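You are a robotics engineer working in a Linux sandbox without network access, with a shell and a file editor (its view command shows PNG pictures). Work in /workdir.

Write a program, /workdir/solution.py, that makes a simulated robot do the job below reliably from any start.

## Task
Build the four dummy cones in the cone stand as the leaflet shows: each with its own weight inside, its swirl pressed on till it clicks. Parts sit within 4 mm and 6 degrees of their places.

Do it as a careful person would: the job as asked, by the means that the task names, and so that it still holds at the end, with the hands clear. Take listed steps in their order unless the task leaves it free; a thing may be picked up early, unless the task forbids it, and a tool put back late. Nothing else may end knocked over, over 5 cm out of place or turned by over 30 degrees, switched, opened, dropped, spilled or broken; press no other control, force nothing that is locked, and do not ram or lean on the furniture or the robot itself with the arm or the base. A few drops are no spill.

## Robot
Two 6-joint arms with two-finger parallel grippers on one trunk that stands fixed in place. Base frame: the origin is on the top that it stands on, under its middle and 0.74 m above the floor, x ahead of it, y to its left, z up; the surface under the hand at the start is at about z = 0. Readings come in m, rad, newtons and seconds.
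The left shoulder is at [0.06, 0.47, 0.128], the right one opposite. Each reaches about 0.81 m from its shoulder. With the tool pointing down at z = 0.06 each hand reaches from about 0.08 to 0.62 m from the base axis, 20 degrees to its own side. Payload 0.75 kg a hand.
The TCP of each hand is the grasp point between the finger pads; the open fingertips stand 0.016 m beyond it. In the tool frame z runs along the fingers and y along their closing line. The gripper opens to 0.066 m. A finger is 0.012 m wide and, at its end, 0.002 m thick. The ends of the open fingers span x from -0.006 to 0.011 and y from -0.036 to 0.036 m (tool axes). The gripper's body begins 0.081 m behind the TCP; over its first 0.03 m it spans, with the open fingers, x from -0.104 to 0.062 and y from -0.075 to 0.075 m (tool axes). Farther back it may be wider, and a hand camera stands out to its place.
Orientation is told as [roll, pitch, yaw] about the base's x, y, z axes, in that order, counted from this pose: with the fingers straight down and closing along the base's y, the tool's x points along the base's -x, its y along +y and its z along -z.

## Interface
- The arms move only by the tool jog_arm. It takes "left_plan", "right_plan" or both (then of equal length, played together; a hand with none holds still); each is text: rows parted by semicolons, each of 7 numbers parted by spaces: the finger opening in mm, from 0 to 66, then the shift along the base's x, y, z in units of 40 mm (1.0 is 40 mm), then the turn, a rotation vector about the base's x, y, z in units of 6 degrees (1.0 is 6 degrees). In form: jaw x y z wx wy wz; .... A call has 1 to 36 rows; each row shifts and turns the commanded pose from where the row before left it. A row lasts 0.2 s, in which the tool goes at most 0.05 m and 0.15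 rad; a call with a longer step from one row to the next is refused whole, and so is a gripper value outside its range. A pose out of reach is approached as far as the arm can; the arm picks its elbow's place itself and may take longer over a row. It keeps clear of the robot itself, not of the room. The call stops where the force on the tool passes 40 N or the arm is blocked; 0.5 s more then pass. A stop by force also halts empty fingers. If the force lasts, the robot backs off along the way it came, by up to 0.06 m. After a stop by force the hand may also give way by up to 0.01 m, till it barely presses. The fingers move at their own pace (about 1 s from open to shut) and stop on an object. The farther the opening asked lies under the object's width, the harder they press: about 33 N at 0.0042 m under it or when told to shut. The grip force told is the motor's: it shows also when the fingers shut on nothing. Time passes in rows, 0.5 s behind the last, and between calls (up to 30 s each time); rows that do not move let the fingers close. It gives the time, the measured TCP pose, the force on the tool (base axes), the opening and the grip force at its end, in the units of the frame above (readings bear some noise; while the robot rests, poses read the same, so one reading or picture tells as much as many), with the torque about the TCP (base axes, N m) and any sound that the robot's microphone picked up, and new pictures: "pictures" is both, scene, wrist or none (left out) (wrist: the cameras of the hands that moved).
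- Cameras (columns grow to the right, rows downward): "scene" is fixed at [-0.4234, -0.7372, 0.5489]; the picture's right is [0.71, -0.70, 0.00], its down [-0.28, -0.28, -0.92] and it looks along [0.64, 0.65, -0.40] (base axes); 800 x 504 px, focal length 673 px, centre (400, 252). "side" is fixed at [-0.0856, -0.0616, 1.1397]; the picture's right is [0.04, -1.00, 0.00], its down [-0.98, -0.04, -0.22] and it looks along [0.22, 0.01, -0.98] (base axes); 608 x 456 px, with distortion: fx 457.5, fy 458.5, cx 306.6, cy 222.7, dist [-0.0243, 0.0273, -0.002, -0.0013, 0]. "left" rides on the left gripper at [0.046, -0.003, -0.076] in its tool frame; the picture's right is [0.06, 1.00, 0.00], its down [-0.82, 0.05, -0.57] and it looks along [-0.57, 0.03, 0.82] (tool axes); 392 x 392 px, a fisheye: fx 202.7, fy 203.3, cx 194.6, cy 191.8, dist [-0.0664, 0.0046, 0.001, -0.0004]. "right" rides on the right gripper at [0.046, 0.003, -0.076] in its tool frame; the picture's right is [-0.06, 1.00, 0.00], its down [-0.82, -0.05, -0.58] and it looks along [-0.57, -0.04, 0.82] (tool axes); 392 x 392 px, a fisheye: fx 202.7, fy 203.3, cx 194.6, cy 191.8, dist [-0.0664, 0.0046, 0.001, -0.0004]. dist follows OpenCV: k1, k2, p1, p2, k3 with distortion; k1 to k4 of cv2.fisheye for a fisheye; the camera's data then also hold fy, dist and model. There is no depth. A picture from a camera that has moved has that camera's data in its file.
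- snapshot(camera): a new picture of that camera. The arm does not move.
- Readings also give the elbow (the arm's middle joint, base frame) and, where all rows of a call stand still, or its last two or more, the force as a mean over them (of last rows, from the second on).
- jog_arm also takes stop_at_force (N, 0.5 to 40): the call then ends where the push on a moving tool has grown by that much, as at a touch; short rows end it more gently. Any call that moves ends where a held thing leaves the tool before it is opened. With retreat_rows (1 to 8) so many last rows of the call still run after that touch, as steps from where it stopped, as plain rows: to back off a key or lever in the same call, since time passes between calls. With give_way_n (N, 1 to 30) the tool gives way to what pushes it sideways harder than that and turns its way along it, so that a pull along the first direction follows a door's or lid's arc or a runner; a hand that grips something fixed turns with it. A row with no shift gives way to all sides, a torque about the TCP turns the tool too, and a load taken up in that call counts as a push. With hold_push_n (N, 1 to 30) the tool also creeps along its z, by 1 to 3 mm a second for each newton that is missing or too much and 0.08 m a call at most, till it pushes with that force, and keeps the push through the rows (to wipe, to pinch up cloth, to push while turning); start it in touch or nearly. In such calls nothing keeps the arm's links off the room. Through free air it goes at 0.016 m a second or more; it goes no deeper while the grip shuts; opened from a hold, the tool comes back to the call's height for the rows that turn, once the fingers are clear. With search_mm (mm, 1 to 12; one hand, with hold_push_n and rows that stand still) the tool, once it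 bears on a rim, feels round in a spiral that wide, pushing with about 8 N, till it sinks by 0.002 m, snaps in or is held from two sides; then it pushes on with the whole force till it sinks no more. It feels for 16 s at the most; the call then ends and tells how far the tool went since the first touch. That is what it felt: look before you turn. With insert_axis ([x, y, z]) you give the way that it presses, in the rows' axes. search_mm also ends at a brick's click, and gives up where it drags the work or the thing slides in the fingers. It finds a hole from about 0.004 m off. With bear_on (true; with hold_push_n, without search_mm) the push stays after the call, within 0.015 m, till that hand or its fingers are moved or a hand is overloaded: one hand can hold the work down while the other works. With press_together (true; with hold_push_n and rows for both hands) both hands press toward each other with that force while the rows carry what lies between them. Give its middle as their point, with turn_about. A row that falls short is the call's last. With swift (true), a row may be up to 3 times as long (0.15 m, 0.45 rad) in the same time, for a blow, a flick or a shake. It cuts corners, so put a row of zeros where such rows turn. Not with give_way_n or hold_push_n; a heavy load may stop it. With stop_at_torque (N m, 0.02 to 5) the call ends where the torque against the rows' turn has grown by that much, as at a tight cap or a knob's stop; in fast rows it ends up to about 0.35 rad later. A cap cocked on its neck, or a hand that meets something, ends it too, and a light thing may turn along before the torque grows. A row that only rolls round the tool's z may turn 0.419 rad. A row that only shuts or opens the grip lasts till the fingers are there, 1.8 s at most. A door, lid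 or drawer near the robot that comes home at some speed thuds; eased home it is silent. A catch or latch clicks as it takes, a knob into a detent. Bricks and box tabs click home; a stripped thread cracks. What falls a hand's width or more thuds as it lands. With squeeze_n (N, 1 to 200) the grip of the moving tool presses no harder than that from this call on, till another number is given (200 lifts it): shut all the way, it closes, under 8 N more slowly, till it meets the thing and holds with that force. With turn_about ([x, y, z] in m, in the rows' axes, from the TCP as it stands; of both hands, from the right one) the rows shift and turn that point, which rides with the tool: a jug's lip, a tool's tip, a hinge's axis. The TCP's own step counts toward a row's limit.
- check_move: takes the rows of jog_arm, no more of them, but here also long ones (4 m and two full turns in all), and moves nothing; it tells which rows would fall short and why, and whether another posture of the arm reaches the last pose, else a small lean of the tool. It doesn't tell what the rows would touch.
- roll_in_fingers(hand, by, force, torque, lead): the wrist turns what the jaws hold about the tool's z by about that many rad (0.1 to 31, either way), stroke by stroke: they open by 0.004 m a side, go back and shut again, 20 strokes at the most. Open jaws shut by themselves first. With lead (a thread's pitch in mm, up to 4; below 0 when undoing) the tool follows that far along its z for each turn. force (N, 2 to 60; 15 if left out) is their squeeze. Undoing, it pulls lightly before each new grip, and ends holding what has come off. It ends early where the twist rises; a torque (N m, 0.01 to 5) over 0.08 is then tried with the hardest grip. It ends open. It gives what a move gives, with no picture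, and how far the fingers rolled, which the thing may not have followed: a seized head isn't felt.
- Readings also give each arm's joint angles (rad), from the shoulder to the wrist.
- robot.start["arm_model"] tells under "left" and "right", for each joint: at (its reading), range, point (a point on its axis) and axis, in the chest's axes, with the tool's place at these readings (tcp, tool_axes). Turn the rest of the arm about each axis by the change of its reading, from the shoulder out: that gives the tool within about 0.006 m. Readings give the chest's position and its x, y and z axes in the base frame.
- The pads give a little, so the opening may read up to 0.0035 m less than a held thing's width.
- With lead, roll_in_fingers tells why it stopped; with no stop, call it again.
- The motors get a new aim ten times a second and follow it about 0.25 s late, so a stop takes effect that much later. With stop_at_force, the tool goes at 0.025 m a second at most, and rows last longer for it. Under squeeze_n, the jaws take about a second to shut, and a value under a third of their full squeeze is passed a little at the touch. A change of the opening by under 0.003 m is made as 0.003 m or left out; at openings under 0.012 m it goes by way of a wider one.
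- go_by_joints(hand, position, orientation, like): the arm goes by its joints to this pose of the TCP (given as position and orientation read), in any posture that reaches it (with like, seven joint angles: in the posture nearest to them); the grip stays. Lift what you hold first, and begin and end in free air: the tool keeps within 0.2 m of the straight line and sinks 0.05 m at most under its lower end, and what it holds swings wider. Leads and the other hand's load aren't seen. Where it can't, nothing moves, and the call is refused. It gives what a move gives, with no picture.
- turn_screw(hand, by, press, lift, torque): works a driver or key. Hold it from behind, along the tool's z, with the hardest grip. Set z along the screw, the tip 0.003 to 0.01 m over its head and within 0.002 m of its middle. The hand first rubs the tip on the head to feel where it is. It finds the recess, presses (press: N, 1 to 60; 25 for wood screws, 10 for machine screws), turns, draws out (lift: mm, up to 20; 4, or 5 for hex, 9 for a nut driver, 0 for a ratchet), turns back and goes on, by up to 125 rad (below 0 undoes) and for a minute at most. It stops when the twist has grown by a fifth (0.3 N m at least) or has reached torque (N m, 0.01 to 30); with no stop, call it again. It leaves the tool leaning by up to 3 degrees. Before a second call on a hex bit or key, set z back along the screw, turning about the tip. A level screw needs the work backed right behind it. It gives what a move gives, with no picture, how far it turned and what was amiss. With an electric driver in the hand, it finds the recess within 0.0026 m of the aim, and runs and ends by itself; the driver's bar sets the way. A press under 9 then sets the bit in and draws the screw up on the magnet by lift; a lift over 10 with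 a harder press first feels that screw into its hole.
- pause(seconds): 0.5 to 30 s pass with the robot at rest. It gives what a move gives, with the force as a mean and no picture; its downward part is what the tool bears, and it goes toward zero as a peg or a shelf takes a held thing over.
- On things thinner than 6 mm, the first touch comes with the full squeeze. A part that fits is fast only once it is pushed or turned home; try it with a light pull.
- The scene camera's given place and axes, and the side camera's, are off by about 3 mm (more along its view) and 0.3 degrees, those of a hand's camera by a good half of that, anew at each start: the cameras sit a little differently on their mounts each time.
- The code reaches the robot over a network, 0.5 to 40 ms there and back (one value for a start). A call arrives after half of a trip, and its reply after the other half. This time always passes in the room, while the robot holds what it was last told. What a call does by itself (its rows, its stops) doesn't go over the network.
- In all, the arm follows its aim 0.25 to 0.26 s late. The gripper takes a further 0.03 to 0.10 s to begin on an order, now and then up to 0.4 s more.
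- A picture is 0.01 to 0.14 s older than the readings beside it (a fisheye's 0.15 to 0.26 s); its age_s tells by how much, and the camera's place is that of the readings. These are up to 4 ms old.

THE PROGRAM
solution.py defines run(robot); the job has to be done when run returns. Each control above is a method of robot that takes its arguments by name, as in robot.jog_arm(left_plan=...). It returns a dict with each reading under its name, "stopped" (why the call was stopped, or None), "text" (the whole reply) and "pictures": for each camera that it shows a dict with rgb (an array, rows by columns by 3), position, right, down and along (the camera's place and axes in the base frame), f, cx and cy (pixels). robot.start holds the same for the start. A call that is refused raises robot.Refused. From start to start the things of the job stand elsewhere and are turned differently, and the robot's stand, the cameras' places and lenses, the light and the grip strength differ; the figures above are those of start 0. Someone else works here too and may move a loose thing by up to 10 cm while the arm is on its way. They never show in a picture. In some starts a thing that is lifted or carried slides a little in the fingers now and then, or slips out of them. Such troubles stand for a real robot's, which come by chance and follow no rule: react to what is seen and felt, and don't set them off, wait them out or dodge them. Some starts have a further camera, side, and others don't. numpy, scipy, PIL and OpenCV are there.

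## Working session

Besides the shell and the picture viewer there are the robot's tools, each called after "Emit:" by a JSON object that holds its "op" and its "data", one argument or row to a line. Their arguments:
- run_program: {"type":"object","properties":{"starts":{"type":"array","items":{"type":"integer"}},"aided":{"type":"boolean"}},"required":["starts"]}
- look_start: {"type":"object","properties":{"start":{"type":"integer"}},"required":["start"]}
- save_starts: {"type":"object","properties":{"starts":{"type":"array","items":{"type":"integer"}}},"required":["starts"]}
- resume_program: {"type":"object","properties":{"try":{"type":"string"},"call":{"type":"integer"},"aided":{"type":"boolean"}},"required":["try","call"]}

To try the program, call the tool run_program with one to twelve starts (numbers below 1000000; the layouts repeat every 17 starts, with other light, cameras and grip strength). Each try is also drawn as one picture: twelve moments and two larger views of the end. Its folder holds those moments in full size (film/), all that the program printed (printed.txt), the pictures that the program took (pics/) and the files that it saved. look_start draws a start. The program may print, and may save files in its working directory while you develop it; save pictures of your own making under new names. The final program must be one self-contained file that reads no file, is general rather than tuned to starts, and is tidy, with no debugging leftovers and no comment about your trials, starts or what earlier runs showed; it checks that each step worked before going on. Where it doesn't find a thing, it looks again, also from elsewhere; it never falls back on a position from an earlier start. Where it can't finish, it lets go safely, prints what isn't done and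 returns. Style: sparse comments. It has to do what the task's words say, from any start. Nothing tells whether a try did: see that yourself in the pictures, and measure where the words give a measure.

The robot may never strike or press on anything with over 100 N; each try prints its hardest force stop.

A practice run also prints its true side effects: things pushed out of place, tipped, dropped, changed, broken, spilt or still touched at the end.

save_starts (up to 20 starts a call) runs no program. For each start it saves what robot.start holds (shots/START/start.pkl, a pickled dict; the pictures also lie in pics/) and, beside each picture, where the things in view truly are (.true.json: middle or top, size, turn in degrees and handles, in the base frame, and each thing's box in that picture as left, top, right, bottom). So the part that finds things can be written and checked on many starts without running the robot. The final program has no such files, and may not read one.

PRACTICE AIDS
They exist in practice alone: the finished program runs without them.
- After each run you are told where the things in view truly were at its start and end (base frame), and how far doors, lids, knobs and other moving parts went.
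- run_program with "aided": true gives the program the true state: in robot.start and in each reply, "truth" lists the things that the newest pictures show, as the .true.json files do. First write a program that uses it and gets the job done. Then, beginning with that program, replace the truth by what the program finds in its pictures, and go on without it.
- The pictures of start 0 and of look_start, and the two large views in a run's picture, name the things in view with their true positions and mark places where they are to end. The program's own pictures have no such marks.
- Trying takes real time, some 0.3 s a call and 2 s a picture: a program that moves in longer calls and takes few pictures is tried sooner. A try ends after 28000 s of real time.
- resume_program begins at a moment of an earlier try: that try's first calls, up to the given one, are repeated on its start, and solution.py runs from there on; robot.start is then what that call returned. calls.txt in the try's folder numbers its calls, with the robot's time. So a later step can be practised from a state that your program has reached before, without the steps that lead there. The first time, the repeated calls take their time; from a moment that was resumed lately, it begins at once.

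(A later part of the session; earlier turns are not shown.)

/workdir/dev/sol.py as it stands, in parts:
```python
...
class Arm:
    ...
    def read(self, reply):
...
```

Emit:
{"op": "run_program", "data": {
  "starts": [0,1,2,3,7,9,10,11,12],
  "aided": true
}}

```text
start 0: the program ran to its end; ended at 473 s after 267 calls; force stops 0; side effects: none; picture: runs/010_start0/film.png
truly, at the start (base frame, m): dummy cone middle [0.172, 0.286, 0.038], turned 152.0 degrees; ballast weight middle [0.105, -0.03, 0.044], turned -90.0 degrees; dummy cone middle [0.02, 0.132, 0.038], turned 28.0 degrees; ballast weight middle [0.105, 0.09, 0.044], turned -90.0 degrees; dummy cone middle [0.024, 0.253, 0.038], turned 25.0 degrees; ballast weight middle [0.105, -0.09, 0.044], turned -90.0 degrees; dummy cone middle [0.135, 0.188, 0.038], turned -63.0 degrees; ballast weight middle [0.105, 0.03, 0.044], turned -90.0 degrees; dummy swirl middle [0.124, -0.27, 0.035], turned 35.0 degrees; dummy swirl middle [0.092, -0.167, 0.035], turned -178.0 degrees; dummy swirl middle [0.345, -0.146, 0.035], turned -160.0 degrees; dummy swirl middle [0.262, -0.376, 0.035], turned -30.0 degrees
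truly, at the end (base frame, m): dummy cone middle [0.24, 0.04, 0.043], turned 138.0 degrees; ballast weight middle [0.241, 0.12, 0.049], turned -56.0 degrees; dummy cone middle [0.24, -0.119, 0.043], turned -3.0 degrees; ballast weight middle [0.24, 0.04, 0.049], turned -74.0 degrees; dummy cone middle [0.241, 0.12, 0.043], turned 73.0 degrees; ballast weight middle [0.24, -0.039, 0.049], turned -105.0 degrees; dummy cone middle [0.24, -0.039, 0.043], turned -63.0 degrees; ballast weight middle [0.24, -0.119, 0.049], turned -122.0 degrees; dummy swirl middle [0.241, 0.12, 0.108], turned 36.0 degrees; dummy swirl middle [0.24, 0.04, 0.108], turned 167.0 degrees; dummy swirl middle [0.24, -0.039, 0.108], turned -130.0 degrees; dummy swirl middle [0.24, -0.119, 0.108], turned -1.0 degrees
home: 12

start 1: the program ran to its end; ended at 421 s after 238 calls; force stops 0; side effects: none; picture: runs/010_start1/film.png
truly, at the start (base frame, m): dummy cone middle [0.384, 0.307, 0.038], turned 45.0 degrees; ballast weight middle [0.255, 0.07, 0.044], turned -90.0 degrees; dummy cone middle [0.247, 0.365, 0.038], turned -86.0 degrees; ballast weight middle [0.255, 0.19, 0.044], turned -90.0 degrees; dummy cone middle [0.469, 0.212, 0.038], turned 61.0 degrees; ballast weight middle [0.255, 0.01, 0.044], turned -90.0 degrees; dummy cone middle [0.45, 0.117, 0.038], turned -113.0 degrees; ballast weight middle [0.255, 0.13, 0.044], turned -90.0 degrees; dummy swirl middle [0.205, -0.279, 0.035], turned 35.0 degrees; dummy swirl middle [0.411, -0.324, 0.035], turned 161.0 degrees; dummy swirl middle [0.49, -0.142, 0.035], turned 44.0 degrees; dummy swirl middle [0.16, 0.031, 0.035], turned -170.0 degrees; leaflet middle [0.665, 0.098, 0.133], turned -90.0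 degrees
truly, at the end (base frame, m): dummy cone middle [0.391, 0.22, 0.043], turned 46.0 degrees; ballast weight middle [0.391, 0.221, 0.049], turned -60.0 degrees; dummy cone middle [0.39, -0.021, 0.043], turned -115.0 degrees; ballast weight middle [0.389, 0.14, 0.049], turned -75.0 degrees; dummy cone middle [0.389, 0.14, 0.043], turned 46.0 degrees; ballast weight middle [0.39, 0.061, 0.049], turned -77.0 degrees; dummy cone middle [0.39, 0.061, 0.043], turned -113.0 degrees; ballast weight middle [0.389, -0.021, 0.049], turned -91.0 degrees; dummy swirl middle [0.391, 0.22, 0.108], turned 116.0 degrees; dummy swirl middle [0.389, 0.14, 0.108], turned -109.0 degrees; dummy swirl middle [0.39, 0.061, 0.108], turned 73.0 degrees; dummy swirl middle [0.39, -0.021, 0.108], turned 175.0 degrees
home: 12

start 2: the program ran to its end; ended at 470 s after 262 calls; force stops 0; side effects: none; picture: runs/010_start2/film.png
truly, at the start (base frame, m): dummy cone middle [0.288, 0.166, 0.038], turned 6.0 degrees; ballast weight middle [0.255, -0.13, 0.044], turned -90.0 degrees; dummy cone middle [0.151, 0.043, 0.038], turned 106.0 degrees; ballast weight middle [0.255, -0.01, 0.044], turned -90.0 degrees; dummy cone middle [0.476, -0.042, 0.038], turned 166.0 degrees; ballast weight middle [0.255, -0.19, 0.044], turned -90.0 degrees; dummy cone middle [0.473, 0.165, 0.038], turned -26.0 degrees; ballast weight middle [0.255, -0.07, 0.044], turned -90.0 degrees; dummy swirl middle [0.346, -0.346, 0.035], turned -164.0 degrees; dummy swirl middle [0.097, -0.264, 0.035], turned 131.0 degrees; dummy swirl middle [0.481, -0.167, 0.035], turned -101.0 degrees; dummy swirl middle [0.203, -0.447, 0.035], turned 119.0 degrees; leaflet middle [0.645,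 -0.129, 0.133], turned -91.0 degrees
truly, at the end (base frame, m): dummy cone middle [0.39, -0.22, 0.043], turned -36.0 degrees; ballast weight middle [0.39, 0.021, 0.049], turned -89.0 degrees; dummy cone middle [0.39, 0.021, 0.043], turned 121.0 degrees; ballast weight middle [0.391, -0.059, 0.049], turned -90.0 degrees; dummy cone middle [0.39, -0.059, 0.043], turned 163.0 degrees; ballast weight middle [0.389, -0.141, 0.049], turned -104.0 degrees; dummy cone middle [0.389, -0.14, 0.043], turned -101.0 degrees; ballast weight middle [0.389, -0.22, 0.049], turned -120.0 degrees; dummy swirl middle [0.39, 0.021, 0.108], turned -130.0 degrees; dummy swirl middle [0.39, -0.059, 0.108], turned 101.0 degrees; dummy swirl middle [0.389, -0.14, 0.108], turned -86.0 degrees; dummy swirl middle [0.39, -0.22, 0.108], turned 134.0 degrees
home: 12

start 3: the program ran to its end; ended at 472 s after 279 calls; force stops 1, the hardest at 40 N; side effects: none; picture: runs/010_start3/film.png
truly, at the start (base frame, m): dummy cone middle [0.211, 0.209, 0.038], turned 19.0 degrees; ballast weight middle [0.255, -0.13, 0.044], turned -90.0 degrees; dummy cone middle [0.469, -0.083, 0.038], turned 156.0 degrees; ballast weight middle [0.255, -0.01, 0.044], turned -90.0 degrees; dummy cone middle [0.348, 0.107, 0.038], turned 143.0 degrees; ballast weight middle [0.255, -0.19, 0.044], turned -90.0 degrees; dummy cone middle [0.397, 0.204, 0.038], turned -169.0 degrees; ballast weight middle [0.255, -0.07, 0.044], turned -90.0 degrees; dummy swirl middle [0.374, -0.498, 0.035], turned 35.0 degrees; dummy swirl middle [0.305, -0.33, 0.035], turned 137.0 degrees; dummy swirl middle [0.257, -0.491, 0.035], turned 28.0 degrees; dummy swirl middle [0.517, -0.356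, 0.035], turned -90.0 degrees; leaflet middle [0.645, -0.017, 0.133], turned -94.0 degrees
truly, at the end (base frame, m): dummy cone middle [0.391, 0.02, 0.043], turned 18.0 degrees; ballast weight middle [0.391, 0.02, 0.049], turned -88.0 degrees; dummy cone middle [0.39, -0.059, 0.043], turned 153.0 degrees; ballast weight middle [0.389, -0.059, 0.049], turned -105.0 degrees; dummy cone middle [0.391, -0.141, 0.043], turned 129.0 degrees; ballast weight middle [0.391, -0.14, 0.049], turned -103.0 degrees; dummy cone middle [0.391, -0.22, 0.043], turned 115.0 degrees; ballast weight middle [0.391, -0.22, 0.049], turned -120.0 degrees; dummy swirl middle [0.391, 0.02, 0.108], turned 94.0 degrees; dummy swirl middle [0.39, -0.059, 0.108], turned 152.0 degrees; dummy swirl middle [0.391, -0.141, 0.108], turned 75.0 degrees; dummy swirl middle [0.391, -0.22, 0.108], turned -75.0 degrees
home: 12

start 7: the program ran to its end; ended at 478 s after 247 calls; force stops 0; side effects: none; picture: runs/010_start7/film.png
truly, at the start (base frame, m): dummy cone middle [0.133, 0.024, 0.038], turned -149.0 degrees; ballast weight middle [0.255, -0.03, 0.044], turned -90.0 degrees; dummy cone middle [0.564, 0.222, 0.038], turned 30.0 degrees; ballast weight middle [0.255, 0.09, 0.044], turned -90.0 degrees; dummy cone middle [0.221, 0.403, 0.038], turned -33.0 degrees; ballast weight middle [0.255, -0.09, 0.044], turned -90.0 degrees; dummy cone middle [0.365, 0.274, 0.038], turned -9.0 degrees; ballast weight middle [0.255, 0.03, 0.044], turned -90.0 degrees; dummy swirl middle [0.465, -0.399, 0.035], turned 162.0 degrees; dummy swirl middle [0.38, -0.391, 0.035], turned -107.0 degrees; dummy swirl middle [0.069, -0.155, 0.035], turned -69.0 degrees; dummy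 swirl middle [0.239, -0.41, 0.035], turned 125.0 degrees; leaflet middle [0.573, -0.049, 0.133], turned -93.0 degrees
truly, at the end (base frame, m): dummy cone middle [0.39, -0.039, 0.043], turned -180.0 degrees; ballast weight middle [0.39, 0.119, 0.049], turned -59.0 degrees; dummy cone middle [0.39, -0.12, 0.043], turned 16.0 degrees; ballast weight middle [0.39, 0.041, 0.049], turned -75.0 degrees; dummy cone middle [0.39, 0.119, 0.043], turned -59.0 degrees; ballast weight middle [0.39, -0.039, 0.049], turned -104.0 degrees; dummy cone middle [0.39, 0.041, 0.043], turned -25.0 degrees; ballast weight middle [0.389, -0.12, 0.049], turned -120.0 degrees; dummy swirl middle [0.39, 0.119, 0.108], turned -108.0 degrees; dummy swirl middle [0.39, 0.041, 0.108], turned -63.0 degrees; dummy swirl middle [0.39, -0.039, 0.108], turned -115.0 degrees; dummy swirl middle [0.39, -0.12, 0.108], turned 155.0 degrees
home: 12

start 9: the program ran to its end; ended at 526 s after 274 calls; force stops 0; side effects: none; picture: runs/010_start9/film.png
truly, at the start (base frame, m): dummy cone middle [0.487, 0.226, 0.038], turned 21.0 degrees; ballast weight middle [0.255, -0.08, 0.044], turned -90.0 degrees; dummy cone middle [0.286, 0.416, 0.038], turned -11.0 degrees; ballast weight middle [0.255, 0.04, 0.044], turned -90.0 degrees; dummy cone middle [0.413, 0.383, 0.038], turned -2.0 degrees; ballast weight middle [0.255, -0.14, 0.044], turned -90.0 degrees; dummy cone middle [0.242, 0.18, 0.038], turned 141.0 degrees; ballast weight middle [0.255, -0.02, 0.044], turned -90.0 degrees; dummy swirl middle [0.079, -0.182, 0.035], turned -115.0 degrees; dummy swirl middle [0.255, -0.35, 0.035], turned 123.0 degrees; dummy swirl middle [0.477, -0.104, 0.035], turned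 -62.0 degrees; dummy swirl middle [0.387, -0.303, 0.035], turned 2.0 degrees; leaflet middle [0.645, -0.069, 0.133], turned -89.0 degrees
truly, at the end (base frame, m): dummy cone middle [0.391, -0.01, 0.043], turned -41.0 degrees; ballast weight middle [0.39, 0.071, 0.049], turned -61.0 degrees; dummy cone middle [0.39, 0.071, 0.043], turned -42.0 degrees; ballast weight middle [0.39, -0.01, 0.049], turned -106.0 degrees; dummy cone middle [0.39, -0.09, 0.043], turned -93.0 degrees; ballast weight middle [0.39, -0.089, 0.049], turned -103.0 degrees; dummy cone middle [0.39, -0.171, 0.043], turned 94.0 degrees; ballast weight middle [0.389, -0.171, 0.049], turned -105.0 degrees; dummy swirl middle [0.39, 0.071, 0.108], turned -151.0 degrees; dummy swirl middle [0.391, -0.01, 0.108], turned 153.0 degrees; dummy swirl middle [0.39, -0.09, 0.108], turned -47.0 degrees; dummy swirl middle [0.39, -0.171, 0.108], turned 16.0 degrees
home: 12

start 10: the program ran to its end; ended at 520 s after 265 calls; force stops 0; side effects: none; picture: runs/010_start10/film.png
truly, at the start (base frame, m): dummy cone middle [0.302, 0.202, 0.038], turned 20.0 degrees; ballast weight middle [0.255, -0.03, 0.044], turned -90.0 degrees; dummy cone middle [0.487, 0.088, 0.038], turned -91.0 degrees; ballast weight middle [0.255, 0.09, 0.044], turned -90.0 degrees; dummy cone middle [0.536, 0.364, 0.038], turned 129.0 degrees; ballast weight middle [0.255, -0.09, 0.044], turned -90.0 degrees; dummy cone middle [0.38, 0.288, 0.038], turned 105.0 degrees; ballast weight middle [0.255, 0.03, 0.044], turned -90.0 degrees; dummy swirl middle [0.101, -0.055, 0.035], turned 45.0 degrees; dummy swirl middle [0.353, -0.405, 0.035], turned -73.0 degrees; dummy swirl middle [0.568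, -0.377, 0.035], turned -163.0 degrees; dummy swirl middle [0.274, -0.256, 0.035], turned -166.0 degrees; leaflet middle [0.649, 0.069, 0.133], turned -92.0 degrees
truly, at the end (base frame, m): dummy cone middle [0.389, 0.12, 0.043], turned 21.0 degrees; ballast weight middle [0.39, 0.119, 0.049], turned -57.0 degrees; dummy cone middle [0.391, -0.12, 0.043], turned -104.0 degrees; dummy cone middle [0.39, -0.039, 0.043], turned 57.0 degrees; dummy cone middle [0.389, 0.04, 0.043], turned 75.0 degrees; ballast weight middle [0.391, -0.119, 0.049], turned -121.0 degrees; dummy swirl middle [0.389, 0.12, 0.108], turned 45.0 degrees; dummy swirl middle [0.389, 0.04, 0.108], turned -28.0 degrees; dummy swirl middle [0.39, -0.039, 0.108], turned -118.0 degrees; dummy swirl middle [0.391, -0.12, 0.108], turned -167.0 degrees
home: 12

start 11: the program ran to its end; ended at 482 s after 227 calls; force stops 0; side effects: none; picture: runs/010_start11/film.png
truly, at the start (base frame, m): dummy cone middle [0.155, 0.152, 0.038], turned 34.0 degrees; ballast weight middle [0.105, -0.03, 0.044], turned -90.0 degrees; dummy cone middle [-0.019, 0.106, 0.038], turned -112.0 degrees; ballast weight middle [0.105, 0.09, 0.044], turned -90.0 degrees; dummy cone middle [0.374, 0.254, 0.038], turned 29.0 degrees; ballast weight middle [0.105, -0.09, 0.044], turned -90.0 degrees; dummy cone middle [0.323, 0.001, 0.038], turned -37.0 degrees; ballast weight middle [0.105, 0.03, 0.044], turned -90.0 degrees; dummy swirl middle [0.044, -0.181, 0.035], turned -31.0 degrees; dummy swirl middle [0.174, -0.345, 0.035], turned -133.0 degrees; dummy swirl middle [0.299, -0.248, 0.035], turned 138.0 degrees; dummy swirl middle [0.135, -0.161, 0.035], turned 4.0 degrees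; leaflet middle [0.498, -0.082, 0.133], turned -86.0 degrees
truly, at the end (base frame, m): dummy cone middle [0.241, 0.04, 0.043], turned 50.0 degrees; ballast weight middle [0.239, 0.12, 0.049], turned -48.0 degrees; dummy cone middle [0.239, -0.12, 0.043], turned -84.0 degrees; ballast weight middle [0.24, 0.04, 0.049], turned -49.0 degrees; dummy cone middle [0.239, 0.12, 0.043], turned 0.0 degrees; ballast weight middle [0.241, -0.04, 0.049], turned -118.0 degrees; dummy cone middle [0.241, -0.04, 0.043], turned -36.0 degrees; ballast weight middle [0.239, -0.12, 0.049], turned -120.0 degrees; dummy swirl middle [0.239, 0.12, 0.108], turned -48.0 degrees; dummy swirl middle [0.241, 0.04, 0.108], turned -103.0 degrees; dummy swirl middle [0.241, -0.04, 0.108], turned 159.0 degrees; dummy swirl middle [0.239, -0.12, 0.108], turned -86.0 degrees
home: 12

start 12: the program ran to its end; ended at 428 s after 229 calls; force stops 0; side effects: none; picture: runs/010_start12/film.png
truly, at the start (base frame, m): dummy cone middle [0.069, 0.307, 0.038], turned -163.0 degrees; ballast weight middle [0.105, 0.02, 0.044], turned -90.0 degrees; dummy cone middle [0.232, 0.319, 0.038], turned -83.0 degrees; ballast weight middle [0.105, 0.14, 0.044], turned -90.0 degrees; dummy cone middle [0.37, 0.26, 0.038], turned -144.0 degrees; ballast weight middle [0.105, -0.04, 0.044], turned -90.0 degrees; dummy cone middle [0.348, 0.367, 0.038], turned 166.0 degrees; ballast weight middle [0.105, 0.08, 0.044], turned -90.0 degrees; dummy swirl middle [0.273, -0.212, 0.035], turned -63.0 degrees; dummy swirl middle [0.267, -0.413, 0.035], turned 155.0 degrees; dummy swirl middle [0.006, -0.322, 0.035], turned -108.0 degrees; dummy swirl middle [0.095, -0.135, 0.035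], turned 94.0 degrees; leaflet middle [0.506, -0.008, 0.133], turned -87.0 degrees
truly, at the end (base frame, m): dummy cone middle [0.24, 0.17, 0.043], turned -135.0 degrees; ballast weight middle [0.24, 0.17, 0.049], turned -58.0 degrees; dummy cone middle [0.24, 0.09, 0.043], turned -96.0 degrees; ballast weight middle [0.24, 0.09, 0.049], turned -72.0 degrees; dummy cone middle [0.239, -0.07, 0.043], turned 172.0 degrees; ballast weight middle [0.24, 0.01, 0.049], turned -75.0 degrees; dummy cone middle [0.24, 0.01, 0.043], turned 106.0 degrees; ballast weight middle [0.239, -0.07, 0.049], turned -120.0 degrees; dummy swirl middle [0.24, 0.17, 0.109], turned -32.0 degrees; dummy swirl middle [0.24, 0.09, 0.108], turned -144.0 degrees; dummy swirl middle [0.24, 0.01, 0.108], turned -138.0 degrees; dummy swirl middle [0.239, -0.07, 0.108], turned 64.0 degrees
home: 12
```

```bash
cd /workdir; cat > dev/rep.py <<'EOF'
import sys,glob,re,numpy as np
for d in sorted(glob.glob(f'/workdir/runs/{sys.argv[1]}_start*'),key=lambda s:int(s.split('start')[1])):
    N=open(d+'/notes.txt').read().split('\n'); print('==',d.split('/')[-1],'plans',sum('PLAN' in l for l in N),end=' ')
    num=lambda l:[float(x) for x in re.findall(r'-?\d+\.?\d*',l)]
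    print('push',[int(num(l)[1]) for l in N if ' press ' in l and 'True' in l],'minshare hand',min([num(l)[1] for l in N if 'inhand' in l],default=0),'placed',min([num(l)[2] for l in N if ' placed ' in l],default=0))
    plan=''
    for l in N:
        s=re.sub(' +',' ',l)[:230]
        if 'PLAN' in l: plan=s
        bad=any(k in l for k in ('SETBACK','RETRY','missing','Error','NOTE'))
        if ' hold ' in l and l[0].isdigit():
            v=num(l)[1:7]; bad|=max(map(abs,v[:3]))>2.5 or abs(v[4])>45
        if ' placed ' in l and l[0].isdigit():
            v=num(l); bad|=v[2]<.7 or np.linalg.norm(np.array(v[3:6])*(1,1,.7))>2.5
        if bad:
            if plan: print('  ',plan); plan=''
            print('     ',s)
EOF
python3 dev/rep.py 010; grep -h press runs/010_start{3,12}/notes.txt | sed 's/  */ /g'; ls runs/010_start3; du -sh runs; df -h . | tail -1
```

```text
== 010_start0 plans 12 push [27, 33, 27, 12] minshare hand 0.59 placed 0.74
   14 PLAN cone 2 0.0 left 5 None
      28 RETRY the cone does not go down stopped in row 3 (left hand): the force on the tool changed by as much as was asked; the commanded pose now lies on the row's line, as far along as the tool got
   173 PLAN cream 0 1.1 right 25 None
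      182 hold [-10.7 -0.5 5.9 -4.1 -39.8 1.7] 0.0529
      189 RETRY the cream does not go down stopped in row 3 (right hand): the force on the tool changed by as much as was asked; the commanded pose now lies on the row's line, as far along as the tool got
      197 RETRY the cream does not go down stopped in row 3 (right hand): the force on the tool changed by as much as was asked; the commanded pose now lies on the row's line, as far along as the tool got
      200 hold [10.6 0.3 -5.2 -0.6 86.4 0.3] 0.0528
== 010_start1 plans 14 push [27, 20, 20, 33] minshare hand 0.28 placed 0.86
   217 PLAN cream 0 0.0 left 5 None
      226 hold [ 1.5 -0.6 16.3 -4.9 -68.1 0.1] 0.05
      227 hold [ 0.5 0.3 -0. -7.1 46. 0.4] 0.05
== 010_start2 plans 14 push [27, 20, 27, 12] minshare hand 0.17 placed 0.79
   97 PLAN cone 3 0.0 right 0 None
      107 hold [-0.5 -0.1 8.7 -5.3 -0.1 0. ] 0.0528
   130 PLAN blue 1 0.2 right 5 None
      143 RETRY the blue does not go down stopped in row 3 (right hand): the force on the tool changed by as much as was asked; the commanded pose now lies on the row's line, as far along as the tool got
   158 PLAN brass 2 0.0 right 0 None
      164 hold [ 1.2 -0.3 -0.1 10.7 -80.9 0.8] 0.017
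   191 PLAN cream 0 0.7 right 20 None
      198 hold [ 7.2 -0.2 21.4 4.5 72.3 -2. ] 0.0482
== 010_start3 plans 15 push [33, 33, 12, 45] minshare hand 0.65 placed 0.78
   65 PLAN cone 3 2.5 left 0 [180. -40.]
      67 missing cone [398.1 205.3 0.1]
      67 SETBACK the cone is not where it was [None, None]
   138 PLAN brass 2 0.0 right 0 None
      149 hold [-1.9 -0.3 4.4 4.7 3.4 -0. ] 0.0168
   230 PLAN brown 3 0.0 right 0 None
      236 hold [ -2.6 -0.2 1. -0.6 -45.8 -0. ] 0.052
      239 RETRY the brown does not go down stopped in row 5 (right hand): the force on the tool changed by as much as was asked; the commanded pose now lies on the row's line, as far along as the tool got
      241 hold [ 3.5 0.1 -1.3 2.2 -19.1 0.1] 0.052
      257 RETRY the brown swirl did not click None
      257 SETBACK the brown swirl did not click [None, None]
== 010_start7 plans 14 push [33, 33, 33, 20] minshare hand 0.55 placed 0.81
   41 PLAN cone 3 2.5 left 0 [180. 40.]
      49 hold [ -0.1 -0.1 7.7 -1.5 -42.7 -0. ] 0.0517
   73 PLAN cone 3 2.9 left 40 None
      79 hold [ -2.6 0. -4.7 5. -53.7 -3.7] 0.0513
== 010_start9 plans 17 push [20, 20, 27, 27] minshare hand 0.62 placed 0.81
   41 PLAN cone 3 2.5 left 0 [180. 40.]
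      43 missing cone [413.8 383.3 0. ]
      43 SETBACK the cone is not where it was [None, None]
== 010_start10 plans 16 push [33, 33, 20, 33] minshare hand 0.72 placed 0.82
   221 PLAN cream 0 0.4 left 5 None
      224 missing cream [ 97.5 -55.6 0. ]
      224 SETBACK the cream is not where it was [None, None]
== 010_start11 plans 14 push [27, 33, 33, 20] minshare hand 0.64 placed 0.79
   43 PLAN cone 3 0.7 right 10 None
      49 SETBACK the right arm was stopped [None, None]
   139 PLAN cream 0 1.1 right 25 None
      154 RETRY the cream swirl did not click None
      154 SETBACK the cream swirl did not click [None, None]
== 010_start12 plans 13 push [33, 27, 27, 33] minshare hand 0.62 placed 0.79
   151 PLAN cream 0 2.3 right 35 None
      153 SETBACK the cream is not where it was [None, None]
   156 PLAN cream 0 2.3 right 35 None
      165 hold [ 0.1 -0.1 1.3 -2.2 84.5 2. ] 0.0524
185 press 12 [-0.9 -0.7 0.8 -2.6 -1.7 -0.2] [-4.2 -5.6 10.9] False
186 press 20 [-0.4 -0.9 0.7 -0.4 2.6 -1. ] [-4.1 -4.8 13.5] False
187 press 27 [-0. -0.7 0.7 -0.4 2.6 0.9] [-4.9 -4.8 16.2] False
188 press 33 [ 0.2 -0.4 -0.3 -6.2 4.5 0.5] [-2.9 -2.3 22.6] True
206 press 12 [-1. -1.1 2. -1.5 -0.2 -1.8] [-0.6 -0.6 11.1] False
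207 press 20 [-0.8 -0.9 1.9 -1.6 1.2 -1.8] [-5.5 -6.7 12.3] False
208 press 27 [-0.3 -0.1 1.8 -6.5 1.8 -2.1] [-5.1 -6. 16.8] False
209 press 33 [ 0.5 0.2 0.9 -2.3 0.5 0.1] [-3. -3.1 23.1] True
227 press 12 [-0.1 0.5 -0. 4.5 -0.3 0.4] [ 1.8 1.4 17.5] True
248 press 12 [ 0.9 0.5 2. -1.5 -10.3 -0.9] [ 5.3 3. 18.2] False
249 press 20 [ 0.1 0. 2.3 -0.6 -8.5 4.8] [ 9. 4.9 22.3] False
250 press 27 [-0.2 -0.6 2.2 2.9 -1.4 6. ] [ 3.7 2.7 21.7] False
251 press 33 [-0.2 -0.6 2.3 0.1 1.4 2. ] [ 0.4 0.1 20.4] False
252 press 39 [-0.2 -0.6 2.2 0.6 2.8 -3.2] [ 2.4 0.4 23.9] False
253 press 45 [-0.3 -0.1 2.1 -4.4 -1.6 -7.4] [ 1.5 -0.4 31.4] False
254 press 51 [ 0.2 0.1 2.1 -0.8 -4. -4.5] [-0.2 -1.2 5.1] False
270 press 12 [ 0.6 -0. 0.8 3.3 -5.7 -3.3] [ 2.2 2.1 17.3] False
271 press 20 [-0.7 -0.6 0.8 -0.9 1.1 -3.5] [ 2.3 3.1 16.1] False
272 press 27 [-0.9 -0.4 0.8 -1.3 1. 5.5] [ 1.9 1.9 17.8] False
273 press 33 [-1. -0.4 0.8 -0.5 1.5 5.6] [ 4.2 2.7 21.1] False
274 press 39 [-1. -0.4 0.8 1. 1.2 1.8] [ 0.5 1.5 22.3] False
275 press 45 [-0.6 -0.6 0.3 -1.6 1.9 -1.5] [ 1.2 1. 24.9] True
173 press 12 [-0.2 -0.4 0.3 -3.7 1. 1.1] [-0.8 0.4 13.1] False
174 press 20 [ 0.3 -0.4 0.1 -3. 2.5 -6.5] [ 1.3 4.1 18.8] False
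175 press 27 [ 0.2 -0.1 -0.1 -1.1 -1.3 -3. ] [ 2.3 5. 24.5] False
176 press 33 [ 0.3 -0.6 -0.5 -2.6 2.1 6.4] [-1.3 -2.8 23.8] True
190 press 12 [ 0.2 -1.4 1.7 -4.7 2.2 -1.5] [ 0.6 -0.1 11.2] False
191 press 20 [ 0.4 -1. 1.3 -4.7 2.2 -1.5] [-1.9 -6.8 13.8] False
192 press 27 [-0.2 0. 0. -3.9 -2.1 0.6] [ 0.4 2.2 20.9] True
207 press 12 [-0.3 -1.2 1.8 2.3 -2.7 0.1] [ 1.2 3. 14.5] False
208 press 20 [-0.2 -0.8 1.6 -5.9 1.6 0.6] [-2.8 -6.9 13.9] False
209 press 27 [-0. -0.3 0.4 -4. 1. -0.2] [ 0.9 0.7 20.4] True
222 press 12 [ 0.2 -0.6 1.6 0.7 -2. -0.8] [ 1.3 2.2 15.3] False
223 press 20 [ 0.2 -0.6 1.5 0.7 -2. -0.8] [ 0.8 1. 17.4] False
224 press 27 [-0.1 -1.1 1.4 -2.4 -1.3 0.1] [-1. -2.5 18.6] False
225 press 33 [-0.8 -1. 0.2 -5.2 1.6 -1.9] [ 0.9 0.2 24.1] True
calls.txt
film
film.png
log.pkl
notes.txt
pics
printed.txt
sol.py
solution.py
1.1G	runs
/dev/vda        252G  2.9G   79G   4% /
```

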